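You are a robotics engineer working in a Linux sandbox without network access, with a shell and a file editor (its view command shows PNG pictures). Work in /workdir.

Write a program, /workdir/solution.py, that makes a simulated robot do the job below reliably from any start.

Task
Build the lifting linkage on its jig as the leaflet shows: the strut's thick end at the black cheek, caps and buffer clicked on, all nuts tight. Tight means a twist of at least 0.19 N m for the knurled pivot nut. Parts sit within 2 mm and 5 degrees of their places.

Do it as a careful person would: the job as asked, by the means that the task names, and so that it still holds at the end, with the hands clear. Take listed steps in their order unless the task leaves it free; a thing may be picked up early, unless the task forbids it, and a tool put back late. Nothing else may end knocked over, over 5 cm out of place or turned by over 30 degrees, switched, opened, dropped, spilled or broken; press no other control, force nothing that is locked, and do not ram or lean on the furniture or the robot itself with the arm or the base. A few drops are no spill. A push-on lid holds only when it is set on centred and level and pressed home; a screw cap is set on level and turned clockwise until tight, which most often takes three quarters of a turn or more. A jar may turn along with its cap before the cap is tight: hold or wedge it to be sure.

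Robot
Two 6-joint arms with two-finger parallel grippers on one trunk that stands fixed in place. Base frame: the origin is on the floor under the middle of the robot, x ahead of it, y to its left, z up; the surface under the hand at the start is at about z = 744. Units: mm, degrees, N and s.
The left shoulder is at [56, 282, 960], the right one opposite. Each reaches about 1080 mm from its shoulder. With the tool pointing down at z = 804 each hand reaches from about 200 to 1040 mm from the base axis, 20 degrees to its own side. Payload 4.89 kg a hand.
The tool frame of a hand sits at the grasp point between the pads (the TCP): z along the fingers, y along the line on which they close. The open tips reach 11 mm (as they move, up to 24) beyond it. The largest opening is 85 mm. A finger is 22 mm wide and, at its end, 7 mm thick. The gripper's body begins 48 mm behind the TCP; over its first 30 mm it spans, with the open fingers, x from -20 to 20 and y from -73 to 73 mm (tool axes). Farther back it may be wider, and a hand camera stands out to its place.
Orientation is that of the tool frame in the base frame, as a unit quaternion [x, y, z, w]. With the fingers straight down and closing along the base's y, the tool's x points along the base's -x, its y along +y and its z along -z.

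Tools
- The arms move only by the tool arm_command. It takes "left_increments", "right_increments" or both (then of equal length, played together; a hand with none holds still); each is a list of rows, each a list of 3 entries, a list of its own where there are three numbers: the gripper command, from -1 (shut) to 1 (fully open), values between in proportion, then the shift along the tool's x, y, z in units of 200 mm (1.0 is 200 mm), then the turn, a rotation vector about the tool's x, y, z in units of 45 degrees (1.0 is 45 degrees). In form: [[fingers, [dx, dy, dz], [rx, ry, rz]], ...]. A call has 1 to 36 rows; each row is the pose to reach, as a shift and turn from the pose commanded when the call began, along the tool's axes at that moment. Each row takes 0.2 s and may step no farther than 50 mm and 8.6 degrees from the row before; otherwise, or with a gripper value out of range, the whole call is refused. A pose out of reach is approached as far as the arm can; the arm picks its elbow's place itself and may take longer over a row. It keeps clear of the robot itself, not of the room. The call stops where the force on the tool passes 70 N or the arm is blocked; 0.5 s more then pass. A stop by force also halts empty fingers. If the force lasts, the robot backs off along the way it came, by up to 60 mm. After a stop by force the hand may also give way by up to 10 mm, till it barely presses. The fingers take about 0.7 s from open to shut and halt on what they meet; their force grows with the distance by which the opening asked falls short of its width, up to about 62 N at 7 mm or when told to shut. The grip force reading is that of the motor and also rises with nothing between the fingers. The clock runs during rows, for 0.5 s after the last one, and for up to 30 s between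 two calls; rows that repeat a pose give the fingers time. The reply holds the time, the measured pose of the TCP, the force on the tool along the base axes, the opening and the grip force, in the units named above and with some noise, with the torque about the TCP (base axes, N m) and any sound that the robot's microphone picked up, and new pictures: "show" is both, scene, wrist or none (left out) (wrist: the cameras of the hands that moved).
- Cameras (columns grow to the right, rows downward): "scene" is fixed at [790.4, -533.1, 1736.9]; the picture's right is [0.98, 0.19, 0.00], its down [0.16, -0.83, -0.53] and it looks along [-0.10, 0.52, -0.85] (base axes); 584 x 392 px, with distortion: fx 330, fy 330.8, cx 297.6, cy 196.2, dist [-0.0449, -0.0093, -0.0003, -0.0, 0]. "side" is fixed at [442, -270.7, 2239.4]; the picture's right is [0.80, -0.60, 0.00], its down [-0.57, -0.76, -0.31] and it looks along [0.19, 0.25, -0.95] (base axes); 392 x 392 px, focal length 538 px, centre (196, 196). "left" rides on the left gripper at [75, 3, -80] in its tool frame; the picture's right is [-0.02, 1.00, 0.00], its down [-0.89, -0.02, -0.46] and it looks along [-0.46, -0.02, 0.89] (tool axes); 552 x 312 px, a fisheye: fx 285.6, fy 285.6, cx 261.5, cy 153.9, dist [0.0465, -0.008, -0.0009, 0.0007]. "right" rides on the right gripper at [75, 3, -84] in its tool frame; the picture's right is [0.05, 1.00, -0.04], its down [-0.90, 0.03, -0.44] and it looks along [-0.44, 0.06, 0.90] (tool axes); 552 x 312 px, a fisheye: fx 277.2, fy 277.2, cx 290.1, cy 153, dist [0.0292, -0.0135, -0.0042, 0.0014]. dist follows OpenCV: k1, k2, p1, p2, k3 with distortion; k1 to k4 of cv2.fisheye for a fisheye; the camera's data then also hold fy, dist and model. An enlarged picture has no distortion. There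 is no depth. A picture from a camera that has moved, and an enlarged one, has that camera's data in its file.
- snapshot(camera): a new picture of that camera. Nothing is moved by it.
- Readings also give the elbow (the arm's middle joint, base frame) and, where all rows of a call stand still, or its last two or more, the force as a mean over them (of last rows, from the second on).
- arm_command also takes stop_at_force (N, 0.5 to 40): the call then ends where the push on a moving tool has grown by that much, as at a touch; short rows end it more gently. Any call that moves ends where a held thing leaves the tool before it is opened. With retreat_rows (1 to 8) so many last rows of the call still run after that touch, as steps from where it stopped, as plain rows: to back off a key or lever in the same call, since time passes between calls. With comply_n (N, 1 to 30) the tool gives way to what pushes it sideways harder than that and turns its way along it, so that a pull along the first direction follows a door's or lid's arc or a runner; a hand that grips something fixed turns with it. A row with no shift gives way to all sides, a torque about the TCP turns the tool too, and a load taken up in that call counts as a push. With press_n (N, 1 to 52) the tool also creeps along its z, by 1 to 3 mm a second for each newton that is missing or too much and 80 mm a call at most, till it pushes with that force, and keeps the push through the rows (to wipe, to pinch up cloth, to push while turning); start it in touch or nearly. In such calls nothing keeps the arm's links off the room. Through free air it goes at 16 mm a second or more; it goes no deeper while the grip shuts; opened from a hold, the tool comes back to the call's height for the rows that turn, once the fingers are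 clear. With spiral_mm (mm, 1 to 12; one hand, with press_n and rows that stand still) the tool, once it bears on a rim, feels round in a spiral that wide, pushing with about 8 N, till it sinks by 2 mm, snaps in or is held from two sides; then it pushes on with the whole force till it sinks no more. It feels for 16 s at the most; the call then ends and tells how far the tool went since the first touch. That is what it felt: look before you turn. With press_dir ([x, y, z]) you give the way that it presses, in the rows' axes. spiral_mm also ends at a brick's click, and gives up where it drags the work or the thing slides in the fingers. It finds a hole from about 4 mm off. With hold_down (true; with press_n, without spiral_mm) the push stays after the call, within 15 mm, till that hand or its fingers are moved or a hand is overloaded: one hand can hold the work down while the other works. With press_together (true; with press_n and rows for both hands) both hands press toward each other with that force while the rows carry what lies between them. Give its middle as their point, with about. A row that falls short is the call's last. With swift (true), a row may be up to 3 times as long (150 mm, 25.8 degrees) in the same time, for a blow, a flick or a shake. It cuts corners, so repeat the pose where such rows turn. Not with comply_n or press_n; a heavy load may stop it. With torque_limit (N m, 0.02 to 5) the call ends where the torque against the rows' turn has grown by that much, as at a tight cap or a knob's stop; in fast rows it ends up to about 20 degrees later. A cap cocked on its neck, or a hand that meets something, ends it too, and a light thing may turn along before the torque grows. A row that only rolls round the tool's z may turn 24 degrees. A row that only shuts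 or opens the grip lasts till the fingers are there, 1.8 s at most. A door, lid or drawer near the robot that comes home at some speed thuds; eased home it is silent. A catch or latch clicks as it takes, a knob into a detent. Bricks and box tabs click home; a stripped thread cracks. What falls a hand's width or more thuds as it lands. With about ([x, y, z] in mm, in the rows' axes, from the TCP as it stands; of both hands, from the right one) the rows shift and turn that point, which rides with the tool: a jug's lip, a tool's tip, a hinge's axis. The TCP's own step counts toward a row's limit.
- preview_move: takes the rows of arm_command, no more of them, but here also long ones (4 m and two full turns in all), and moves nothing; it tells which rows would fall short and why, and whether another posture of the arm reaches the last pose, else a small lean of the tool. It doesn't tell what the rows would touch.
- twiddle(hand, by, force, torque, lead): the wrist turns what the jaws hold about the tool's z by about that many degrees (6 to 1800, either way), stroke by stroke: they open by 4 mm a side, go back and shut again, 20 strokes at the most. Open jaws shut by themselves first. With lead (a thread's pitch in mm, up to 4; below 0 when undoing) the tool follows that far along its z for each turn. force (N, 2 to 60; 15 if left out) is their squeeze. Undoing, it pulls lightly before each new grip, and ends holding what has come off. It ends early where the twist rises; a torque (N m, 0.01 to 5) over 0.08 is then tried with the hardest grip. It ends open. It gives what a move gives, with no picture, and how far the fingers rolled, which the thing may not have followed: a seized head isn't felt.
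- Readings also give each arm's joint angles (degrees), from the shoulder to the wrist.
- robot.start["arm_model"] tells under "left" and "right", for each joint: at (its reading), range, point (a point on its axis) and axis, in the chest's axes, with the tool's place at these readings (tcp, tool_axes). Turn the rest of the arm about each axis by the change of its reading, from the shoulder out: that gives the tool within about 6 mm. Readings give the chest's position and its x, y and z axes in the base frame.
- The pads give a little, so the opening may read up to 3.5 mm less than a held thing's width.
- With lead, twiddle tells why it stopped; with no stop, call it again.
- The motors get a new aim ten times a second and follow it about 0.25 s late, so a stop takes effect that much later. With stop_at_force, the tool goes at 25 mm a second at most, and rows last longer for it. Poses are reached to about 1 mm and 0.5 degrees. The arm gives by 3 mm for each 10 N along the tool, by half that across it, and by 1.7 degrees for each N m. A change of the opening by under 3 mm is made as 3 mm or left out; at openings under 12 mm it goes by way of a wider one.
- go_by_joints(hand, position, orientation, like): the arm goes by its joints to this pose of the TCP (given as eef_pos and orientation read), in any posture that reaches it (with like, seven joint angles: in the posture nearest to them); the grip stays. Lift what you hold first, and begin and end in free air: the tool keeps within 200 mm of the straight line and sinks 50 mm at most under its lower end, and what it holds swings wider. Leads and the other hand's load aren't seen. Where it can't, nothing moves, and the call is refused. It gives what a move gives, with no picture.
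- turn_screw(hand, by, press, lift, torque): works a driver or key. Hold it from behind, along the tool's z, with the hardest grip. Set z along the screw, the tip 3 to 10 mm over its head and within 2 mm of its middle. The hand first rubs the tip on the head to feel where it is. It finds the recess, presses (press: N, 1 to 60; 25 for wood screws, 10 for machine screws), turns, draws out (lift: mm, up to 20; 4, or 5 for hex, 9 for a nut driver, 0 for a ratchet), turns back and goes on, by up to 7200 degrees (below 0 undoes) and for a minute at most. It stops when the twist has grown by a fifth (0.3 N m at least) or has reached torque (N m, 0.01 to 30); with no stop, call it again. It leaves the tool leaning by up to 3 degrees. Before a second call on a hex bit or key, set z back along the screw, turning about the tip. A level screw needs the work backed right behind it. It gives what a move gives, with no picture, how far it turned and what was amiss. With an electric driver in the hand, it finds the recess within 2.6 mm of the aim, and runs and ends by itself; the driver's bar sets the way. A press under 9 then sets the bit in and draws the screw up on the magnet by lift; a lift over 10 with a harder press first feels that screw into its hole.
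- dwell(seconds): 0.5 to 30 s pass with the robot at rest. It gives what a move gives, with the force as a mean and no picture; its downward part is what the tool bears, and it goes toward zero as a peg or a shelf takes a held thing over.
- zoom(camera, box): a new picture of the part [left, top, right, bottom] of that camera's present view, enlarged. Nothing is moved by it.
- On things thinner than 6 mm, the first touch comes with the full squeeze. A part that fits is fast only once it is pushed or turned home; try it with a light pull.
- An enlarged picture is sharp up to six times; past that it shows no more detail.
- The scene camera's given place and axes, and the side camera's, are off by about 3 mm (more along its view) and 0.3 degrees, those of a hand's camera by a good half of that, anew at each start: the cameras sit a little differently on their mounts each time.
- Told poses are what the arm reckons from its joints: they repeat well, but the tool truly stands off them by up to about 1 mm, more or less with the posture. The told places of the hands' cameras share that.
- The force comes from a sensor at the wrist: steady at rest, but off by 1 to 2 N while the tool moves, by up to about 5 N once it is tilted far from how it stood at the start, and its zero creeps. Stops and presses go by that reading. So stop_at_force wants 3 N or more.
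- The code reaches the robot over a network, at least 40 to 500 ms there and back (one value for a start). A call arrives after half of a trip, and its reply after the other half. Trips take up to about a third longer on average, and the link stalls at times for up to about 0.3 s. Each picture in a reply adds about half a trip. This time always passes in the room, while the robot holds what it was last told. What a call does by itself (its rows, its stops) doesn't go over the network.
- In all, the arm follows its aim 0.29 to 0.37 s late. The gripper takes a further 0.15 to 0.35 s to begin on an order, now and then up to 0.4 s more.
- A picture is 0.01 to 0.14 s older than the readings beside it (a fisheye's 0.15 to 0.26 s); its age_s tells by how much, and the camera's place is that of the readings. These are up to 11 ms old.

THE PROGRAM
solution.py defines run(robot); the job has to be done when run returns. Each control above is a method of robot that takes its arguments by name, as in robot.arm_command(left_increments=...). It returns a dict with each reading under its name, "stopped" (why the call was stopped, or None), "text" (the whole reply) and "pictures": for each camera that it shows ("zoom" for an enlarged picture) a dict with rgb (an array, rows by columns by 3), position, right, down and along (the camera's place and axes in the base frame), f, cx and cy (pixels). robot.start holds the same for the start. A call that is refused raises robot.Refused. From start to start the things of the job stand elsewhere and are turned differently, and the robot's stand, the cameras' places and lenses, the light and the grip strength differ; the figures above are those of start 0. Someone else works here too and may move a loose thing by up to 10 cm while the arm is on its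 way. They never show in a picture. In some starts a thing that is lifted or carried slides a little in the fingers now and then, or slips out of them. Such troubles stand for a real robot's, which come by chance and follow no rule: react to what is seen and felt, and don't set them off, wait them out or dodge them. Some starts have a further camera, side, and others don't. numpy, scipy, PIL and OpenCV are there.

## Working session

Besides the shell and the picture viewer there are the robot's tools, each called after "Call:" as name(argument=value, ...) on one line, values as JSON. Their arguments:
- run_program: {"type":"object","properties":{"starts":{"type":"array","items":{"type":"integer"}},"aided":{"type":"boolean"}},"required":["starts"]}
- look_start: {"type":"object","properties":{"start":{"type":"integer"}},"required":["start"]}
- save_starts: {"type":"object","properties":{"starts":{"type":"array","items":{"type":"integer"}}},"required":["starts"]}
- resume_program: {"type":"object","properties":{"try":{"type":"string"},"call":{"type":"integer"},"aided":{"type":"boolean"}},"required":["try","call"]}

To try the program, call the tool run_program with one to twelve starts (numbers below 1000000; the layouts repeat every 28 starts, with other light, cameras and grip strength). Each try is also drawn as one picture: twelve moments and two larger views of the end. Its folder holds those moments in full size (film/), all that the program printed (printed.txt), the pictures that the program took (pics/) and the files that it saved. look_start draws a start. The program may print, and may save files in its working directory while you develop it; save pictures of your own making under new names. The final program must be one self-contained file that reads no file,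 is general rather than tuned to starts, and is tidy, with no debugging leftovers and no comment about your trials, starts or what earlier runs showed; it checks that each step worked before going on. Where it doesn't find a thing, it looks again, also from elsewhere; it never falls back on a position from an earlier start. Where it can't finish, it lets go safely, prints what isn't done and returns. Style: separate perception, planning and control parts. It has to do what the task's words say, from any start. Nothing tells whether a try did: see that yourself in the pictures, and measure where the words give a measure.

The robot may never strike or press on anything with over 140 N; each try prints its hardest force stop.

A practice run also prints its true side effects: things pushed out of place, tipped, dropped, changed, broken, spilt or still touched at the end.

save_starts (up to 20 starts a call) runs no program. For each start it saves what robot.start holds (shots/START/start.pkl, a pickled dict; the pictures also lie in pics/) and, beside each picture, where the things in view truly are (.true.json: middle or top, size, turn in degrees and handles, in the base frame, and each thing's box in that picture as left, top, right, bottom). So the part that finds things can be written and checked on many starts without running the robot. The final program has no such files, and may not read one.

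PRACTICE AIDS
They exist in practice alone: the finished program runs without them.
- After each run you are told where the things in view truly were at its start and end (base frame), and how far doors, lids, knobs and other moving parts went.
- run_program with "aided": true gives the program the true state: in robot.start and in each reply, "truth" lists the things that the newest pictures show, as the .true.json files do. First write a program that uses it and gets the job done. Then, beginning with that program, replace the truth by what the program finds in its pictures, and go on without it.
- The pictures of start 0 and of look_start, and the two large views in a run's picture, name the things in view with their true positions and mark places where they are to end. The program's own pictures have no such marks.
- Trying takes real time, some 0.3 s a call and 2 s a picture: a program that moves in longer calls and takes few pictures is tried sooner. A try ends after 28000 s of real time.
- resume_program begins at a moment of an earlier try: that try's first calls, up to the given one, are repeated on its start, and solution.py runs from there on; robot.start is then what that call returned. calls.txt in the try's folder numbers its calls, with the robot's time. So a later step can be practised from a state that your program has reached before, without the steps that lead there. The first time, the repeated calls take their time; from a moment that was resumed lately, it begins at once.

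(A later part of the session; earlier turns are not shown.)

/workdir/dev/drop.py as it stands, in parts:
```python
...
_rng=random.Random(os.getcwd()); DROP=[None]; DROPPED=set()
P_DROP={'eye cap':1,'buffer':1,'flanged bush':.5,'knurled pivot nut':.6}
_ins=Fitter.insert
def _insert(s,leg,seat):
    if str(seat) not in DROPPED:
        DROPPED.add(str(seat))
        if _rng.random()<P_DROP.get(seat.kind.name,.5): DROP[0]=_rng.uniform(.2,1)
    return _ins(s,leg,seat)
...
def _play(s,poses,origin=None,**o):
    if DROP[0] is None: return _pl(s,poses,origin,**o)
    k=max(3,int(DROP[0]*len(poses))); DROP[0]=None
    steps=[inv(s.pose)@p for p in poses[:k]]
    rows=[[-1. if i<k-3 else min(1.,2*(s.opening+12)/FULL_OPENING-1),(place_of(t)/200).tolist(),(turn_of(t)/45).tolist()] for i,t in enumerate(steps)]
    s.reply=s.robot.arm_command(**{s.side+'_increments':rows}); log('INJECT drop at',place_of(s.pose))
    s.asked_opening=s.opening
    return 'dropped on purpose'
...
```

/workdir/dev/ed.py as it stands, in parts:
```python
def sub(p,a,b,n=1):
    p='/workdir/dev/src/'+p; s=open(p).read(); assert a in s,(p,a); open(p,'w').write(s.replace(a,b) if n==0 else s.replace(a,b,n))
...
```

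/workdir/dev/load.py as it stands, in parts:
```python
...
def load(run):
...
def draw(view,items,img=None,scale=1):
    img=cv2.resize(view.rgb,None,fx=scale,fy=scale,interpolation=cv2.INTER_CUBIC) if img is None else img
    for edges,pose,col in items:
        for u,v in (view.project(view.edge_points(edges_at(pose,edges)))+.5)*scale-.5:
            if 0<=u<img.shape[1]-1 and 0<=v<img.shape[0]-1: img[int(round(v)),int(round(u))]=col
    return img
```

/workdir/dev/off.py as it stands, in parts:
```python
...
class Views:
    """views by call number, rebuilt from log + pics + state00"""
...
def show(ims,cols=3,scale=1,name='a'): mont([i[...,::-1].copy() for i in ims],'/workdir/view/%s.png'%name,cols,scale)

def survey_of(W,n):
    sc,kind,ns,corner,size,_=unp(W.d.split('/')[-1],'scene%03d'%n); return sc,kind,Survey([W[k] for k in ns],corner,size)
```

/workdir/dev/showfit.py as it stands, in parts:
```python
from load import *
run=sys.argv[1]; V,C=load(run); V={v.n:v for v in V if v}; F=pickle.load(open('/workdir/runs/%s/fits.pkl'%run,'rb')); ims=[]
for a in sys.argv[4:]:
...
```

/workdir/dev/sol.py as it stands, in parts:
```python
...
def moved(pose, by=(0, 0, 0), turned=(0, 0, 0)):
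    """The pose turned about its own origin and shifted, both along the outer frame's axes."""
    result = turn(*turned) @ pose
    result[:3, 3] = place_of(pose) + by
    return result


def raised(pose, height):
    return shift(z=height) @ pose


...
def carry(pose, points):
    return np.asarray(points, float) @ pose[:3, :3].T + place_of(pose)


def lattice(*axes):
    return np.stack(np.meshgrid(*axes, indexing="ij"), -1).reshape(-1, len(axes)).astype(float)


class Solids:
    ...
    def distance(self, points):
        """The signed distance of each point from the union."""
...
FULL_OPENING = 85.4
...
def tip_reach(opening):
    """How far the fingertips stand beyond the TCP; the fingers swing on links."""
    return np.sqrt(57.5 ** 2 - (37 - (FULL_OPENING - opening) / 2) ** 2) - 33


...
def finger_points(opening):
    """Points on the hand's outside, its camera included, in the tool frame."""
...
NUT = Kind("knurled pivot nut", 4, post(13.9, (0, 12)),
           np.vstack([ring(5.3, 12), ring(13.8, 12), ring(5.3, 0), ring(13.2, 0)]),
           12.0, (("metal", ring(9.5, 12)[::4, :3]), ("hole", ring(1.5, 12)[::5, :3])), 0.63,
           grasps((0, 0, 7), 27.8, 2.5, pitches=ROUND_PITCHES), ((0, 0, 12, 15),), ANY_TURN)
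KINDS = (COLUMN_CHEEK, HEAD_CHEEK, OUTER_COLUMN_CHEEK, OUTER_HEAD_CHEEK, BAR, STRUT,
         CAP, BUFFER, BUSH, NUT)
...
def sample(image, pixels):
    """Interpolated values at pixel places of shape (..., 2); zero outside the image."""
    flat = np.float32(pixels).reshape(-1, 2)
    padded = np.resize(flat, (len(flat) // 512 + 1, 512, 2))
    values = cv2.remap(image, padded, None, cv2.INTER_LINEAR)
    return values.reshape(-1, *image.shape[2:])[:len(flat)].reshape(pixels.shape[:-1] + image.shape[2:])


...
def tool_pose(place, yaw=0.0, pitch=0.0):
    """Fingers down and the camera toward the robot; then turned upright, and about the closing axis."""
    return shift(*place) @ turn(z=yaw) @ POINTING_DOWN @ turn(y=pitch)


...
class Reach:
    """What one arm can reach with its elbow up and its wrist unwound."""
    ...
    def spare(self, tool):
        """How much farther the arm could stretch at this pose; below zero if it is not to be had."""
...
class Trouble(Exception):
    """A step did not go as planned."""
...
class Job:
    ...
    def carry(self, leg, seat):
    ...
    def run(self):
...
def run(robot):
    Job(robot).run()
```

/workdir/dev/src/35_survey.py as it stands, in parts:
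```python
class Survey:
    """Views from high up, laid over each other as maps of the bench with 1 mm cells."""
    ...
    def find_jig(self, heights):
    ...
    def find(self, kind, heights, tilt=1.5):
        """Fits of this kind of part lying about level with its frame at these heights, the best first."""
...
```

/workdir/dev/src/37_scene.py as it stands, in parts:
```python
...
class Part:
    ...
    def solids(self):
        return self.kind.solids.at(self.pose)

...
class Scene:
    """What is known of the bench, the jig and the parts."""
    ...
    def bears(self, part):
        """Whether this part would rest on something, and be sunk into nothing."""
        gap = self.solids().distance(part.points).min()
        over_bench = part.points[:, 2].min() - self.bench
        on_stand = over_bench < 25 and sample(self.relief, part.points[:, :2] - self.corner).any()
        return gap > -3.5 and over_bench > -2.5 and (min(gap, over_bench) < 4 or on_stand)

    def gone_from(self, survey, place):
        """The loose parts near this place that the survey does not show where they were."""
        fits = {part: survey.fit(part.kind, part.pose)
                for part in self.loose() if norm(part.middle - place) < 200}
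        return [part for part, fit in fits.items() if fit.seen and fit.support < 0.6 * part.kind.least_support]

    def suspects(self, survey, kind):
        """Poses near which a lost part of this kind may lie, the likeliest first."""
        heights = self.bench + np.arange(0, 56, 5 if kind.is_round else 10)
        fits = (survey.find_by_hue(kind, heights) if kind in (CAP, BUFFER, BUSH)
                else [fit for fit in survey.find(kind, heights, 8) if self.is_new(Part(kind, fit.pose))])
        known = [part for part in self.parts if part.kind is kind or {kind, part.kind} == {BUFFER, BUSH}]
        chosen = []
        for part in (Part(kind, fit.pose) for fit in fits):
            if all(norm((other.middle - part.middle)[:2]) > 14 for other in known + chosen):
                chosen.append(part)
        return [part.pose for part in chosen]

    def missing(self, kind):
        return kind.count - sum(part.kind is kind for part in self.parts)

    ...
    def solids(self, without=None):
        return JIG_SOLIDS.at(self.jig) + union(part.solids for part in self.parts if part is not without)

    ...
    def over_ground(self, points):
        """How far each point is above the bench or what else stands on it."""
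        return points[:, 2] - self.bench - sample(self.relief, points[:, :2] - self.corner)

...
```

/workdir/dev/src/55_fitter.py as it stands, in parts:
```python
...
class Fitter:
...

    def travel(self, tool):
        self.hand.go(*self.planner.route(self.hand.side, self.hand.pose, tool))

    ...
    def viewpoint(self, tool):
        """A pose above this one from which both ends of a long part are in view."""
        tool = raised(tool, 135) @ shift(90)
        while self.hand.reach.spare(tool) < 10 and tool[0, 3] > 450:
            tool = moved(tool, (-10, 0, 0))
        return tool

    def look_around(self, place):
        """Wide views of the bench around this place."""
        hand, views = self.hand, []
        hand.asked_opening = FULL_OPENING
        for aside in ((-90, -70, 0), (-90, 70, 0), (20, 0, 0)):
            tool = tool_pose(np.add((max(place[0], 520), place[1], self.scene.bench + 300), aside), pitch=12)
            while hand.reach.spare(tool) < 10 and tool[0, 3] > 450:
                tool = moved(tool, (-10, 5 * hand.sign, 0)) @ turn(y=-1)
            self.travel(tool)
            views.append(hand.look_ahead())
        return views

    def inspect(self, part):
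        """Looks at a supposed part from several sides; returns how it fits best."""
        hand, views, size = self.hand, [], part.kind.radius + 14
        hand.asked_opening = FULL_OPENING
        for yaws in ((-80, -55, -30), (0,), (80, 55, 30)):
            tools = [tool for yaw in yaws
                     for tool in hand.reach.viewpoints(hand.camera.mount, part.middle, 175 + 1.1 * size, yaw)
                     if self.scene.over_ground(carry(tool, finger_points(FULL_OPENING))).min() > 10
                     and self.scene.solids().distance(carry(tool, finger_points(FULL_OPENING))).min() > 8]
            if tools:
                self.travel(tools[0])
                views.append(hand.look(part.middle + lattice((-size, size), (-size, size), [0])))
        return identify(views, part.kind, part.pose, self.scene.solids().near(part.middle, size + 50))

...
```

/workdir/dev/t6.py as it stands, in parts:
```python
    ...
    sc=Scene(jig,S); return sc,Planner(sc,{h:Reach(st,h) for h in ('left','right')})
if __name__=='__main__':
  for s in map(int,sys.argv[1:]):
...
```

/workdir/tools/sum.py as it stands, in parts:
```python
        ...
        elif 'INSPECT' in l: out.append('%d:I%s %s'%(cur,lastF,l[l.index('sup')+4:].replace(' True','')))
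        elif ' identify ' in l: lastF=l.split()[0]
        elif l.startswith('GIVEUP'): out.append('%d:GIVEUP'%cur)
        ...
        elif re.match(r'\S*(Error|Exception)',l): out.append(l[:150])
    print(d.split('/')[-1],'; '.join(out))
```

View /workdir/view/a.png

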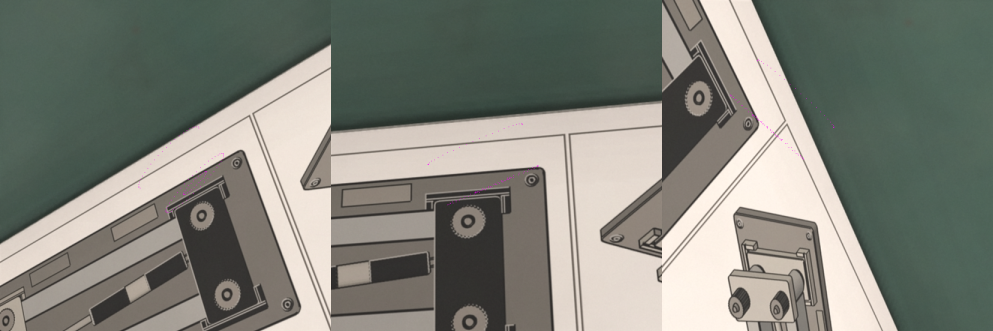

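```bash
cd /workdir/dev && cat > t8.py <<'E'
from off import *
W=Views('019_start5'); sc,kind,S=survey_of(W,1059); show([v.rgb for v in S.views],3,0.7)
E
python3 t8.py; grep -A3 "#1052" ../runs/019_start5/log.txt | cut -c1-200;  grep -B4 "#1052" ../runs/019_start5/log.txt | cut -c1-200
```

```text
  #1052 arm r rows 2  t 1780.3 r1 p [690.5, -95.2, 857.8] F [-0.7, -0.8, 0.9] M [0.1, -0.07, -0.02] o 34.6 0.0 heard: thud
  #1053 arm r rows 5  t 1782.1 r1 p [691.3, -95.4, 893.2] F [-0.9, -0.1, -0.3] M [-0.01, -0.08, -0.01] o 34.6 0.1 
  #1054 arm r rows 9  t 1785.5 r2 p [601.0, -164.5, 1042.4] F [-1.0, -0.2, -0.8] M [0.02, -0.07, -0.04] o 85.0 0.0 
  #1056 arm r rows 8  t 1788.0 r1 p [600.4, -24.5, 1042.6] F [-1.4, -1.3, -0.2] M [0.17, -0.16, -0.06] o 85.0 0.1 
   F305 check_hold sup 0.75 n 77 [-1.47 -0.07  1.72] [ 0.01 -1.48  0.  ]
  #1051 arm r rows 10  t 1778.8 r2 p [690.6, -95.1, 858.0] F [-0.8, -0.7, 0.5] M [0.1, -0.09, -0.02] o 39.5 0.1 
INJECT drop at [690.6 -95.1 858. ]
TROUBLE Trouble ('the right arm was stopped (dropped on purpose)',)
  #1052 arm r rows 2  t 1780.3 r1 p [690.5, -95.2, 857.8] F [-0.7, -0.8, 0.9] M [0.1, -0.07, -0.02] o 34.6 0.0 heard: thud
```

View /workdir/view/a.png

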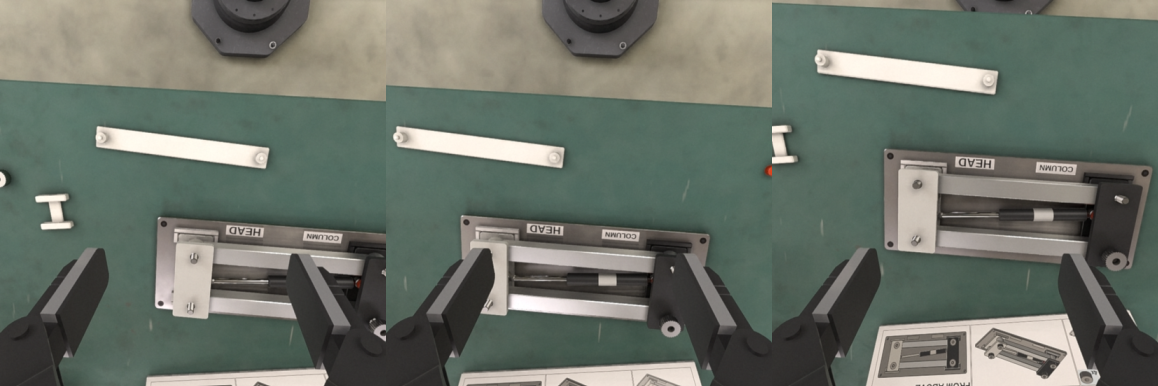

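```bash
cd /workdir/dev && python3 - <<'E'
from ed import *
sub('37_scene.py','0.6 * part.kind.least_support','0.8 * part.kind.least_support')
sub('37_scene.py','''on_stand = over_bench < 25 and sample(self.relief, part.points[:, :2] - self.corner).any()''',
 '''on_stand = over_bench < 25 and 0 < sample(self.relief, part.points[:, :2] - self.corner).max() < 10''')
sub('37_scene.py','''            if all(norm((other.middle - part.middle)[:2]) > 14 for other in known + chosen):
''','''            on_bench = np.mean(sample(self.leeway, part.points[:, :2] - self.corner) > 0) > 0.2
            if on_bench and all(norm((other.middle - part.middle)[:2]) > 14 for other in known + chosen):
''')
sub('55_fitter.py','''            while hand.reach.spare(tool) < 10 and tool[0, 3] > 450:
                tool = moved(tool, (-10, 5''','''            while not self.can_go(tool) and tool[0, 3] > 450:
                tool = moved(tool, (-10, 5''')
sub('55_fitter.py','''while self.hand.reach.spare(tool) < 10 and''','''while not self.can_go(tool) and''')
sub('55_fitter.py','''                     if self.scene.over_ground(carry(tool, finger_points(FULL_OPENING))).min() > 10
                     and self.scene.solids().distance(carry(tool, finger_points(FULL_OPENING))).min() > 8]''','''                     if self.can_go(tool)]''')
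sub('55_fitter.py','''    def travel(''','''    def can_go(self, tool):
        """Whether the open hand reaches this pose and touches nothing there."""
        points = carry(tool, finger_points(FULL_OPENING))
        return min(self.hand.reach.spare(tool), self.scene.over_ground(points).min(),
                   self.scene.solids().distance(points).min()) > 10

    def travel(''')
s=open('drop.py').read()
s=s.replace("P_DROP={'eye cap':1,'buffer':1,'flanged bush':.5,'knurled pivot nut':.6}","P_DROP={'eye cap':1,'buffer':1,'flanged bush':.75,'knurled pivot nut':.75}")
s=s.replace("_rng.uniform(.2,1)","_rng.uniform(.25,1.05)").replace("k=max(3,int(DROP[0]*len(poses)))","k=min(len(poses),max(3,int(DROP[0]*len(poses))))")
s=s.replace("i<k-3","i<k-2")
s+='''
_ov=Job.overview; NOV=[0]
def _overview(s,*a):
    NOV[0]+=1
    if NOV[0]>3: raise Trouble('no more overviews: is found')
    return _ov(s,*a)
Job.overview=_overview
'''
open('drop.py','w').write(s)
s=open('../tools/sum.py').read()
s=s.replace("        elif ' identify ' in l","        elif 'KNOCKED' in l: out.append(l.strip())\n        elif ' identify ' in l")
s=s.replace("'; '.join(out)","'; '.join(o for i,o in enumerate(out) if not(i and o==out[i-1])).replace(' tilt ',' t').replace(' n ',' n').replace(' z ',' z')")
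open('../tools/sum.py','w').write(s)
E
python3 build.py dbg drop; cat > t8.py <<'E'
from off import *
for r in ('019_start18',):
    V,C=load(r); print(len(V))
    S=Survey(V[:12]); jig=S.find_jig((742,758)); sc=Scene(jig,S); print([sc.missing(k) for k in KINDS],[round(f.support,2) for f in S.find(NUT,[sc.bench])[:6]])
    st=pickle.load(open('/workdir/shots/18/start.pkl','rb'))
    spots = carry(sc.jig, lattice((-185, -75, -40, 0, 40, 75, 185), (0, -35, 35), [tip_reach(0)]))
    for side in ('left','right'): print([round(Reach(st,side).spare(raised(tool_pose(s),80))) for s in spots])
E
python3 t8.py
```

```text
21
[1, 0, 1, 0, 1, 0, 0, 0, 0, 1] [0.89, 0.7, 0.63, 0.54, 0.51, 0.49]
[-27, 5, -60, -70, -38, -101, -85, -54, -116, -104, -74, -135, -124, -95, -154, -143, -114, -172, -207, -179, -234]
[12, 41, -17, 69, 100, 39, 85, 116, 54, 102, 134, 70, 117, 150, 85, 129, 162, 96, 157, 191, 123]
```

Call:
run_program(starts=[1,4,5,6,17,18])

```text
start 1: the program ran to its end; ended at 1591 s after 912 calls; force stops 0; side effects: none; picture: runs/020_start1/film.png
truly, at the start (base frame, mm): pinned column cheek middle [714.0, 351.0, 763.0], turned -91.0 degrees; outer column cheek middle [856.0, -232.0, 750.0], turned 149.0 degrees; flanged bush middle [515.0, 6.0, 747.0], turned 33.0 degrees; flanged bush middle [613.0, 14.0, 747.0], turned 164.0 degrees; pinned head cheek middle [824.0, -162.0, 763.0], turned -66.0 degrees; outer head cheek middle [649.0, 448.0, 750.0], turned 82.0 degrees; flanged bush middle [491.0, -134.0, 747.0], turned 153.0 degrees; flanged bush middle [722.0, -341.0, 747.0], turned -104.0 degrees; gas strut middle [584.0, -171.0, 755.0], turned -74.0 degrees; linkage bar middle [430.0, 262.0, 746.0], turned -80.0 degrees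; linkage bar middle [530.0, 223.0, 746.0], turned -87.0 degrees; eye cap middle [619.0, -123.0, 739.0], turned -89.0 degrees; knurled pivot nut middle [435.0, 486.0, 741.0], turned -74.0 degrees; knurled pivot nut middle [499.0, 507.0, 741.0], turned -75.0 degrees; eye cap middle [694.0, -252.0, 739.0], turned 117.0 degrees; knurled pivot nut middle [560.0, -391.0, 741.0], turned 135.0 degrees
truly, at the end (base frame, mm): pinned column cheek middle [678.0, 236.0, 773.0], turned -81.0 degrees; outer column cheek middle [678.0, 237.0, 782.0], turned 100.0 degrees; flanged bush middle [719.0, 243.0, 765.0], turned -16.0 degrees; flanged bush middle [682.0, -46.0, 765.0], turned 143.0 degrees; pinned head cheek middle [724.0, -40.0, 773.0], turned -81.0 degrees; outer head cheek middle [723.0, -40.0, 782.0], turned 99.0 degrees; flanged bush middle [636.0, 230.0, 765.0], turned 132.0 degrees; flanged bush middle [765.0, -33.0, 765.0], turned -109.0 degrees; gas strut middle [701.0, 99.0, 764.0], turned -76.0 degrees; linkage bar middle [660.0, 92.0, 767.0], turned -81.0 degrees; linkage bar middle [742.0, 105.0, 767.0], turned -81.0 degrees; eye cap middle [730.0, -20.0, 773.0], turned 129.0 degrees; knurled pivot nut middle [636.0, 230.0, 801.0], turned -66.0 degrees; knurled pivot nut middle [719.0, 243.0, 801.0], turned -67.0 degrees; eye cap middle [671.0, 217.0, 773.0], turned -29.0 degrees; knurled pivot nut middle [682.0, -47.0, 801.0], turned -168.0 degrees

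start 4: the program ran to its end; ended at 1107 s after 545 calls; force stops 0; side effects: none; picture: runs/020_start4/film.png
truly, at the start (base frame, mm): pinned column cheek middle [922.0, 187.0, 770.0], turned -108.0 degrees; outer column cheek middle [661.0, -438.0, 758.0], turned -19.0 degrees; flanged bush middle [572.0, -70.0, 755.0], turned -84.0 degrees; flanged bush middle [543.0, -226.0, 755.0], turned 97.0 degrees; pinned head cheek middle [642.0, -299.0, 770.0], turned 74.0 degrees; outer head cheek middle [860.0, 331.0, 758.0], turned 137.0 degrees; flanged bush middle [553.0, -109.0, 755.0], turned -104.0 degrees; flanged bush middle [448.0, -419.0, 755.0], turned 60.0 degrees; gas strut middle [474.0, -195.0, 762.0], turned -106.0 degrees; linkage bar middle [570.0, 196.0, 753.0], turned -114.0 degrees; linkage bar middle [643.0, 137.0, 753.0], turned -98.0 degrees; eye cap middle [605.0, -127.0, 747.0], turned 164.0 degrees; knurled pivot nut middle [739.0, 326.0, 748.0], turned 169.0 degrees; knurled pivot nut middle [657.0, 461.0, 748.0], turned -4.0 degrees; eye cap middle [489.0, -385.0, 747.0], turned -166.0 degrees; knurled pivot nut middle [532.0, -304.0, 748.0], turned 66.0 degrees
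truly, at the end (base frame, mm): pinned column cheek middle [760.0, 79.0, 780.0], turned -101.0 degrees; outer column cheek middle [661.0, -438.0, 758.0], turned -19.0 degrees; flanged bush middle [714.0, -92.0, 763.0], turned 151.0 degrees; flanged bush middle [720.0, 87.0, 773.0], turned 71.0 degrees; pinned head cheek middle [704.0, -196.0, 780.0], turned -102.0 degrees; outer head cheek middle [860.0, 331.0, 758.0], turned 137.0 degrees; flanged bush middle [802.0, 70.0, 773.0], turned -115.0 degrees; flanged bush middle [746.0, -204.0, 773.0], turned -30.0 degrees; gas strut middle [733.0, -59.0, 771.0], turned -97.0 degrees; linkage bar middle [570.0, 196.0, 753.0], turned -114.0 degrees; linkage bar middle [761.0, 181.0, 753.0], turned 168.0 degrees; eye cap middle [718.0, -180.0, 780.0], turned 17.0 degrees; knurled pivot nut middle [739.0, 326.0, 748.0], turned 169.0 degrees; knurled pivot nut middle [657.0, 461.0, 748.0], turned -4.0 degrees; eye cap middle [747.0, 63.0, 780.0], turned 122.0 degrees; knurled pivot nut middle [532.0, -304.0, 748.0], turned 66.0 degrees
Stopped: no flanged bush is found within reach. Not done: flanged bush on the front head pin, linkage bar on the rear bushes, linkage bar on the front bushes, outer column cheek on its pins, outer head cheek on its pins, knurled pivot nut on the rear column pin, knurled pivot nut on the front column pin, knurled pivot nut on the rear head pin, knurled pivot nut on the front head pin.

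start 5: the program ran to its end; ended at 1557 s after 816 calls; force stops 0; side effects: none; picture: runs/020_start5/film.png
truly, at the start (base frame, mm): pinned column cheek middle [793.0, 235.0, 771.0], turned 105.0 degrees; outer column cheek middle [793.0, 383.0, 759.0], turned -31.0 degrees; flanged bush middle [610.0, -35.0, 755.0], turned -100.0 degrees; flanged bush middle [624.0, -104.0, 755.0], turned -74.0 degrees; pinned head cheek middle [816.0, -289.0, 771.0], turned -76.0 degrees; outer head cheek middle [673.0, -422.0, 759.0], turned -51.0 degrees; flanged bush middle [691.0, -259.0, 755.0], turned -102.0 degrees; flanged bush middle [559.0, -441.0, 755.0], turned -95.0 degrees; gas strut middle [516.0, -264.0, 752.0], turned -84.0 degrees; linkage bar middle [555.0, 118.0, 754.0], turned -105.0 degrees; linkage bar middle [644.0, 183.0, 754.0], turned -110.0 degrees; eye cap middle [604.0, -236.0, 747.0], turned -163.0 degrees; knurled pivot nut middle [640.0, -322.0, 749.0], turned -115.0 degrees; knurled pivot nut middle [618.0, 335.0, 749.0], turned -26.0 degrees; eye cap middle [537.0, 310.0, 747.0], turned 88.0 degrees; knurled pivot nut middle [575.0, -550.0, 749.0], turned -85.0 degrees
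truly, at the end (base frame, mm): pinned column cheek middle [775.0, 101.0, 781.0], turned -93.0 degrees; outer column cheek middle [793.0, 383.0, 759.0], turned -31.0 degrees; flanged bush middle [718.0, -176.0, 773.0], turned -142.0 degrees; flanged bush middle [817.0, 99.0, 773.0], turned -79.0 degrees; pinned head cheek middle [759.0, -178.0, 781.0], turned -93.0 degrees; outer head cheek middle [673.0, -422.0, 759.0], turned -51.0 degrees; flanged bush middle [733.0, 104.0, 773.0], turned 165.0 degrees; flanged bush middle [801.0, -181.0, 773.0], turned -82.0 degrees; gas strut middle [767.0, -39.0, 772.0], turned -88.0 degrees; linkage bar middle [810.0, -40.0, 775.0], turned -93.0 degrees; linkage bar middle [693.0, -10.0, 780.0], turned -120.0 degrees; eye cap middle [764.0, 84.0, 781.0], turned 89.0 degrees; knurled pivot nut middle [640.0, -322.0, 749.0], turned -115.0 degrees; knurled pivot nut middle [618.0, 335.0, 749.0], turned -26.0 degrees; eye cap middle [770.0, -161.0, 781.0], turned 135.0 degrees; knurled pivot nut middle [575.0, -550.0, 749.0], turned -85.0 degrees
Stopped: no linkage bar is found within reach. Not done: linkage bar on the front bushes, outer column cheek on its pins, outer head cheek on its pins, knurled pivot nut on the rear column pin, knurled pivot nut on the front column pin, knurled pivot nut on the rear head pin, knurled pivot nut on the front head pin.

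start 6: the program ran to its end; ended at 1316 s after 758 calls; force stops 0; side effects: none; picture: runs/020_start6/film.png
truly, at the start (base frame, mm): pinned column cheek middle [890.0, 132.0, 775.0], turned 87.0 degrees; outer column cheek middle [935.0, 239.0, 762.0], turned 16.0 degrees; flanged bush middle [631.0, -420.0, 760.0], turned -55.0 degrees; flanged bush middle [720.0, -365.0, 760.0], turned -142.0 degrees; pinned head cheek middle [803.0, -431.0, 775.0], turned 58.0 degrees; outer head cheek middle [746.0, -543.0, 762.0], turned -22.0 degrees; flanged bush middle [594.0, -121.0, 760.0], turned -61.0 degrees; flanged bush middle [695.0, -108.0, 760.0], turned 99.0 degrees; gas strut middle [583.0, -306.0, 767.0], turned -117.0 degrees; linkage bar middle [675.0, 54.0, 758.0], turned -107.0 degrees; linkage bar middle [743.0, 92.0, 758.0], turned -108.0 degrees; eye cap middle [795.0, 395.0, 752.0], turned 95.0 degrees; knurled pivot nut middle [670.0, -293.0, 753.0], turned -88.0 degrees; knurled pivot nut middle [747.0, 314.0, 753.0], turned -86.0 degrees; eye cap middle [630.0, -354.0, 752.0], turned -79.0 degrees; knurled pivot nut middle [544.0, -484.0, 753.0], turned -147.0 degrees
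truly, at the end (base frame, mm): pinned column cheek middle [877.0, 8.0, 785.0], turned -104.0 degrees; outer column cheek middle [877.0, 8.0, 794.0], turned 76.0 degrees; flanged bush middle [768.0, -253.0, 778.0], turned -66.0 degrees; flanged bush middle [850.0, -274.0, 778.0], turned 174.0 degrees; pinned head cheek middle [809.0, -264.0, 785.0], turned -104.0 degrees; outer head cheek middle [809.0, -264.0, 794.0], turned -104.0 degrees; flanged bush middle [836.0, 18.0, 778.0], turned -100.0 degrees; flanged bush middle [918.0, -2.0, 778.0], turned 139.0 degrees; gas strut middle [843.0, -128.0, 776.0], turned -100.0 degrees; linkage bar middle [884.0, -138.0, 779.0], turned -104.0 degrees; linkage bar middle [802.0, -117.0, 779.0], turned -104.0 degrees; eye cap middle [823.0, -249.0, 785.0], turned 57.0 degrees; knurled pivot nut middle [836.0, 18.0, 813.0], turned -70.0 degrees; knurled pivot nut middle [918.0, -2.0, 813.0], turned -133.0 degrees; eye cap middle [863.0, -7.0, 785.0], turned 31.0 degrees; knurled pivot nut middle [768.0, -253.0, 813.0], turned -146.0 degrees

start 17: the program ran to its end; ended at 1473 s after 805 calls; force stops 0; side effects: none; picture: runs/020_start17/film.png
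truly, at the start (base frame, mm): pinned column cheek middle [897.0, -406.0, 774.0], turned -86.0 degrees; outer column cheek middle [721.0, 265.0, 763.0], turned -46.0 degrees; flanged bush middle [700.0, 118.0, 759.0], turned 106.0 degrees; flanged bush middle [788.0, -441.0, 759.0], turned 94.0 degrees; pinned head cheek middle [803.0, 165.0, 774.0], turned 91.0 degrees; outer head cheek middle [790.0, -532.0, 763.0], turned 48.0 degrees; flanged bush middle [474.0, -329.0, 759.0], turned 134.0 degrees; flanged bush middle [463.0, -387.0, 759.0], turned -61.0 degrees; gas strut middle [528.0, -276.0, 760.0], turned -100.0 degrees; linkage bar middle [529.0, 85.0, 757.0], turned 95.0 degrees; linkage bar middle [624.0, 5.0, 757.0], turned 94.0 degrees; eye cap middle [522.0, 306.0, 751.0], turned 45.0 degrees; knurled pivot nut middle [596.0, -328.0, 752.0], turned -68.0 degrees; knurled pivot nut middle [633.0, -298.0, 752.0], turned -162.0 degrees; eye cap middle [621.0, 355.0, 751.0], turned -97.0 degrees; knurled pivot nut middle [494.0, -525.0, 752.0], turned -32.0 degrees
truly, at the end (base frame, mm): pinned column cheek middle [750.0, 23.0, 784.0], turned -92.0 degrees; outer column cheek middle [750.0, 22.0, 793.0], turned -92.0 degrees; flanged bush middle [792.0, 21.0, 777.0], turned 57.0 degrees; flanged bush middle [780.0, -259.0, 777.0], turned 41.0 degrees; pinned head cheek middle [738.0, -257.0, 784.0], turned -92.0 degrees; outer head cheek middle [818.0, -486.0, 759.0], turned 57.0 degrees; flanged bush middle [708.0, 25.0, 777.0], turned 100.0 degrees; flanged bush middle [696.0, -256.0, 777.0], turned -64.0 degrees; gas strut middle [744.0, -117.0, 775.0], turned -88.0 degrees; linkage bar middle [703.0, -116.0, 778.0], turned -92.0 degrees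; linkage bar middle [787.0, -119.0, 778.0], turned -92.0 degrees; eye cap middle [739.0, 5.0, 784.0], turned -97.0 degrees; knurled pivot nut middle [596.0, -328.0, 752.0], turned -68.0 degrees; knurled pivot nut middle [633.0, -298.0, 752.0], turned -162.0 degrees; eye cap middle [749.0, -240.0, 784.0], turned -5.0 degrees; knurled pivot nut middle [494.0, -525.0, 752.0], turned -32.0 degrees
Stopped: no outer head cheek is found within reach. Not done: outer head cheek on its pins, knurled pivot nut on the rear column pin, knurled pivot nut on the front column pin, knurled pivot nut on the rear head pin, knurled pivot nut on the front head pin.

start 18: the program ran to its end; ended at 1597 s after 741 calls; force stops 0; side effects: none; picture: runs/020_start18/film.png
truly, at the start (base frame, mm): pinned column cheek middle [794.0, -501.0, 772.0], turned -18.0 degrees; outer column cheek middle [865.0, 141.0, 760.0], turned -116.0 degrees; flanged bush middle [588.0, -169.0, 757.0], turned -119.0 degrees; flanged bush middle [596.0, -117.0, 757.0], turned 131.0 degrees; pinned head cheek middle [899.0, 42.0, 772.0], turned -65.0 degrees; outer head cheek middle [776.0, -598.0, 760.0], turned -83.0 degrees; flanged bush middle [691.0, -473.0, 757.0], turned 123.0 degrees; flanged bush middle [620.0, -554.0, 757.0], turned 2.0 degrees; gas strut middle [624.0, -357.0, 764.0], turned -103.0 degrees; linkage bar middle [653.0, -23.0, 755.0], turned -94.0 degrees; linkage bar middle [726.0, -221.0, 755.0], turned 88.0 degrees; eye cap middle [704.0, -632.0, 749.0], turned 145.0 degrees; knurled pivot nut middle [697.0, 310.0, 750.0], turned -120.0 degrees; knurled pivot nut middle [683.0, -535.0, 750.0], turned -176.0 degrees; eye cap middle [709.0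, 184.0, 749.0], turned -169.0 degrees; knurled pivot nut middle [714.0, -416.0, 750.0], turned 49.0 degrees
truly, at the end (base frame, mm): pinned column cheek middle [875.0, -88.0, 782.0], turned -100.0 degrees; outer column cheek middle [865.0, 141.0, 760.0], turned -116.0 degrees; flanged bush middle [834.0, -80.0, 775.0], turned -134.0 degrees; flanged bush middle [916.0, -95.0, 775.0], turned 136.0 degrees; pinned head cheek middle [828.0, -364.0, 782.0], turned -100.0 degrees; outer head cheek middle [776.0, -598.0, 760.0], turned -83.0 degrees; flanged bush middle [869.0, -371.0, 775.0], turned 81.0 degrees; flanged bush middle [787.0, -357.0, 775.0], turned -17.0 degrees; gas strut middle [851.0, -226.0, 773.0], turned -95.0 degrees; linkage bar middle [811.0, -218.0, 776.0], turned -100.0 degrees; linkage bar middle [893.0, -233.0, 776.0], turned 80.0 degrees; eye cap middle [862.0, -104.0, 782.0], turned 45.0 degrees; knurled pivot nut middle [697.0, 310.0, 750.0], turned -120.0 degrees; knurled pivot nut middle [683.0, -535.0, 750.0], turned -176.0 degrees; eye cap middle [840.0, -348.0, 782.0], turned 28.0 degrees; knurled pivot nut middle [714.0, -416.0, 750.0], turned 49.0 degrees
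Stopped: no more overviews: is found. Not done: outer column cheek on its pins, outer head cheek on its pins, knurled pivot nut on the rear column pin, knurled pivot nut on the front column pin, knurled pivot nut on the rear head pin, knurled pivot nut on the front head pin.
```

```bash
cd /workdir; python3 tools/sum.py 020
```

```text
020_start1 0:moved; 0:IF2 0.70 n1287 t0 z-0.5; 0:DROP; 0:IF11 0.69 n1284 t8 z9.4; 1:DROP; 1:IF33 0.79 n1127 t0 z-0.7; 1:T'the fingers met something',); 1:IF38 0.80 n1127 t0 z-0.4; 2:DROP; KNOCKED eye cap [ 619. -123.  738.]; 2:IF62 0.50 n1503 t5 z-0.2; 2:IF63 0.65 n283 t1 z-0.9; 2:cost24; 2:stop(gas,41); 2:cost20; 2:cost21; 3:DROP; 3:IF103 0.73 n292 t0 z-0.5; 4:DROP; 4:IF125 0.69 n292 t0 z17.9; 5:DROP; 5:IF147 0.80 n324 t167 z-0.5; 5:stop(buffer,44); 5:IF158 0.64 n343 t87 z-1.2; 5:stop(buffer,41); 5:slid F168 0.67>0.58 [ 3.17 -0.01 -3.6 ] [0.12 3.75 0. ]; 5:IF169 0.80 n351 t0 z0.2; 6:DROP; 6:IF191 0.79 n563 t1 z9.3; 7:DROP; 7:IF213 0.74 n563 t0 z-0.9; 10:DROP; 10:IF261 0.72 n1086 t1 z-0.6; 11:DROP; 11:IF282 0.71 n1086 t2 z-0.8; 12:slid F304 0.75>0.42 [-0.14 -0.01 1.44] [-0.01 2.84 0.13]; 15:DROP; 15:IF340 0.64 n231 t0 z-0.6; 16:DROP; 16:IF360 0.59 n231 t0 z-0.4; 17:DROP; 17:IF380 0.58 n218 t2 z9.1; END real 2004 cpu 231 mem 501
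020_start4 0:DROP; 0:IF8 0.70 n1284 t0 z-0.2; 2:pushed [2.76 0.1 ]; 2:pushed [0.36 0. ]; 3:DROP; 3:IF56 0.71 n303 t90 z9.5; 4:stop(eye,49); 4:IF80 0.80 n291 t0 z-0.2; 4:DROP; 4:IF89 0.77 n279 t1 z-0.3; 4:stop(linkage,2); 4:slid F103 0.82>0.68 [-0.56 0.36 -0. ] [-0.09 -0.37 -0. ]; 4:slid F105 0.81>0.69 [-0.04 0.01 0. ] [-0.07 -0.11 -0. ]; 4:slid F107 0.81>0.68 [ 0.01 -0.01 0. ] [-0.06 -0.1 -0. ]; 5:DROP; 5:IF120 0.70 n361 t133 z-0.1; 5:stop(buffer,76); 5:IF131 0.75 n333 t180 z-0.1; 5:stop(buffer,47); 5:slid F136 0.77>0.65 [0.25 0.05 0. ] [ 0.02 0.14 -0. ]; 5:IF142 0.60 n334 t89 z-0.2; 5:stop(buffer,42); 5:IF153 0.86 n351 t0 z0.2; 6:DROP; 6:IF175 0.74 n472 t102 z9.5; 8:DROP; 8:IF210 0.74 n562 t0 z-0.8; 9:nofind; 9:GIVEUP; END real 1269 cpu 133 mem 510
020_start5 0:slid F7 0.70>0.31 [-0.24 -0.03 1.86] [-1.39 0.15 0.24]; 1:DROP; 1:IF21 0.77 n1127 t0 z9.5; 1:pushed [-0.44 -0.24]; 2:stop(gas,32); 2:DROP; 2:IF48 0.74 n1528 t33 z10.1; 2:cost16; 2:pushed [-0.07 -0.14]; 3:DROP; 3:IF72 0.69 n265 t179 z-0.3; 3:slid F80 0.85>0.76 [-1.5 -0.02 2.06] [ 0.01 -1.07 -0. ]; 4:stop(eye,63); 4:IF96 0.66 n277 t90 z-0.6; 4:stop(eye,46); 4:IF107 0.81 n294 t0 z-0.6; 4:DROP; 4:IF116 0.70 n280 t179 z-0.8; 4:stop(eye,57); 4:slid F122 0.50>0.07 [-7.31 0.07 -4.19] [-0.06 2.98 -0. ]; 4:slid F124 0.68>0.35 [ 0.59 0.15 11.69] [-0.03 2.85 0. ]; 4:IF127 0.80 n282 t179 z-1.0; 4:stop(eye,56); 4:IF138 0.66 n274 t90 z-1.0; 4:stop(eye,46); 4:IF149 0.73 n294 t0 z-0.3; 5:DROP; 5:IF171 0.90 n351 t0 z19.1; 5:pushed [0.43]; 6:DROP; 6:IF180 0.65 n543 t103 z-0.4; 7:DROP; 7:IF202 0.76 n538 t1 z-1.2; 8:cost21; 8:DROP; 8:IF224 0.81 n483 t0 z17.4; 8:pushed [-0.49]; 9:stop(flanged,50); 9:moved; 9:IF229 0.64 n578 t101 z-0.4; 9:stop(flanged,49); 9:IF240 0.72 n563 t0 z-0.7; 9:DROP; 9:IF249 0.65 n538 t103 z-0.0; 9:stop(flanged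,50); 9:IF260 0.74 n563 t0 z-0.4; 10:DROP; 10:IF282 0.31 n1086 t16 z-9.9 False; 10:IF283 0.78 n1083 t16 z0.4; 10:pushed [-0.47 -0.34]; 11:T'the fingers met something',); 11:IF302 0.78 n1084 t16 z0.4; 11:cost18; 11:T'the fingers met something',); 11:IF309 0.81 n522 t2 z15.2 False False; 11:IF310 0.70 n1077 t57 z0.6; 11:nofind; 11:GIVEUP; END real 1938 cpu 218 mem 505
020_start6 0:cost22; 0:slid F7 0.66>0.19 [ 0.35 -0.19 2.79] [-0.76 0.05 0.69]; 2:DROP; 2:IF36 0.68 n1497 t9 z9.6; 3:DROP; 3:IF60 0.74 n292 t0 z-0.0; 4:stop(eye,16); 4:DROP; 4:IF92 0.75 n292 t0 z-0.3; 5:cost24; 5:DROP; 5:IF114 0.77 n287 t91 z0.0; 5:stop(outer,4); 5:stop(buffer,45); 5:slid F134 0.89>0.77 [-0.66 -0.04 1.35] [0.05 2.2 0. ]; 5:IF135 0.86 n351 t0 z0.1; 6:cost14; 6:slid F154 0.79>0.69 [ 1.22 -0.14 -1.6 ] [ 0.04 -0.28 -0. ]; 6:DROP; 6:IF157 0.71 n562 t0 z-0.3; 6:cost15; 7:DROP; 7:IF179 0.79 n562 t0 z-0.5; 9:DROP; 9:IF214 0.81 n562 t0 z-0.1; 10:pushed [-0.52 -0.42]; 13:DROP; 13:IF273 0.88 n558 t5 z0.0; 13:slid F279 0.94>0.79 [-0.15 -0.7 0.68] [ 0.1 -0.29 0.14]; 13:slid F281 0.89>0.73 [-0.35 -0.07 0.75] [ 0.13 -0.53 -0.04]; 14:DROP; 14:IF295 0.65 n231 t1 z-0.1; 14:slid F305 0.74>0.39 [ 0.44 -0.01 1.36] [-0.08 3.71 -0. ]; 15:DROP; 15:IF315 0.61 n231 t1 z-0.5; END real 1736 cpu 143 mem 497
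020_start17 1:cost18; 3:DROP; 3:IF49 0.83 n291 t0 z-0.6; 4:DROP; 4:IF71 0.74 n279 t180 z-0.4; 4:stop(eye,58); 4:IF82 0.68 n278 t91 z-0.6; 4:stop(eye,47); 4:IF93 0.77 n291 t0 z-0.5; 5:DROP; 5:IF115 0.70 n330 t90 z-0.7; 5:stop(linkage,2); 5:nofind; 5:GIVEUP; 6:DROP; 6:IF133 0.77 n484 t0 z17.5; 6:pushed [-0.34]; 7:DROP; 7:IF142 0.80 n561 t0 z-1.1; 8:DROP; 8:IF164 0.80 n562 t0 z-0.7; 10:DROP; 10:IF199 0.41 n1086 t4 z46.6 False; 10:IF200 0.42 n1086 t1 z47.3 False; 10:IF201 0.33 n1053 t11 z44.7 False; 10:pushed [2.12 0.12]; 10:pushed [-0.18 -0.08]; 11:IF214 0.41 n1055 t4 z0.3 False; 11:IF215 0.42 n1086 t4 z29.1 False; 11:IF216 0.55 n604 t11 z-13.1 False False; 11:nofind; 11:IF217 0.41 n1055 t4 z2.1 False; 11:IF218 0.42 n1086 t4 z28.1 False; 11:IF219 0.80 n1086 t8 z-0.5; 11:slid F226 0.85>0.56 [-0. 0.24 0. ] [ 0.03 -0.44 0.16]; 11:DROP; 11:IF228 0.80 n1080 t13 z-0.9; 11:pushed [2.01 0.12]; 11:pushed [-0.09 -0.28]; 12:DROP; 12:IF247 0.72 n558 t13 z-0.1; 12:pushed [-0.29 -0.29]; 13:DROP; 13:IF269 0.92 n558 t20 z-0.1; 13:nofind; 13:GIVEUP; END real 2184 cpu 214 mem 502
020_start18 0:DROP; 0:IF8 0.68 n1291 t0 z9.2; 0:pushed [-0.13 -1.02]; 1:cost15; 1:DROP; 1:IF17 0.68 n1136 t0 z9.6; 2:slid F40 0.78>0.67 [ 2.03 -0.1 -2.06] [ 0.02 1.01 -0.08]; 2:DROP; 2:IF41 0.66 n1401 t2 z11.9; 2:pushed [ 0.17 -0.13]; 3:DROP; 3:IF65 0.76 n280 t179 z0.1; 4:stop(eye,56); 4:slid F84 0.56>0.22 [-9.61 -0.05 -1.95] [-0.18 4.23 -0.01]; 4:slid F88 0.69>0.33 [ 2.15 -0.11 8.73] [-0.02 2.84 -0. ]; 4:IF89 0.75 n280 t180 z0.4; 4:stop(eye,57); 4:IF100 0.70 n289 t91 z0.6; 4:stop(eye,47); 4:IF111 0.66 n293 t0 z0.6; 4:DROP; 4:IF120 0.78 n293 t0 z0.9; 4:slid F130 0.81>0.71 [-1.43 0.05 1.98] [-0.04 -1.2 0. ]; 5:DROP; 5:IF142 0.67 n350 t0 z-0.4; 7:DROP; 7:IF177 0.57 n554 t1 z-0.9; 8:slid F196 0.78>0.70 [-1.2 0.83 1.41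] [ 0.03 -2.25 -0. ]; 9:DROP; 9:IF212 0.61 n562 t0 z9.4; 10:DROP; 10:IF234 0.66 n1019 t2 z21.2; 10:pushed [-0.42 -0.43]; 11:DROP; 11:IF243 0.69 n1086 t1 z-0.8; 11:pushed [ 1.87 -0.03]; 11:pushed [-0.33 -0.23]; 12:IF254 0.66 n558 t0 z11.7 False; 12:IF255 0.41 n558 t3 z33.0 False; 12:IF256 0.44 n558 t7 z33.7 False; 12:nofind; 12:IF257 0.66 n558 t0 z12.0 False; 12:IF258 0.46 n558 t6 z34.3; 12:IF259 0.43 n558 t3 z33.8; 12:nofind; 12:GIVEUP; END real 1846 cpu 185 mem 493
```

```bash
cd /workdir/dev; cat > t8.py <<'E'
from off import *
def fitims(run,specs):
    V,C=load(run); V={v.n:v for v in V if v}; F=pickle.load(open('/workdir/runs/%s/fits.pkl'%run,'rb')); ims=[]
    for i,k in specs:
        f=F[i]; im=draw(V[f['views'][k]],[(np.float64(f['edges'][k]),f['pose'],(255,0,255))]); m=(im==(255,0,255)).all(2); im[cv2.dilate(np.uint8(m),np.ones((2,2)))>0]=(255,0,255)
        im=cv2.resize(im,(330,330),interpolation=cv2.INTER_AREA); cv2.putText(im,'%s F%d'%(run[4:],i),(3,14),0,.5,(255,255,0)); ims.append(im)
    return ims
if __name__=='__main__':
    ims=[]
    for a in sys.argv[2:]:
        r,fs=a.split('='); ims+=fitims(r,[(int(x.split(':')[0]),int((x+':-1').split(':')[1])) for x in fs.split(',')])
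    show(ims,int(sys.argv[1]),1)
E
cp t8.py sf.py; python3 sf.py 4 020_start4=175:1 020_start5=283:1,302:1,310:1,121,122 020_start17=115:1,269:1,219:1 020_start18=254:1,83,84
```

```text
(no output)
```

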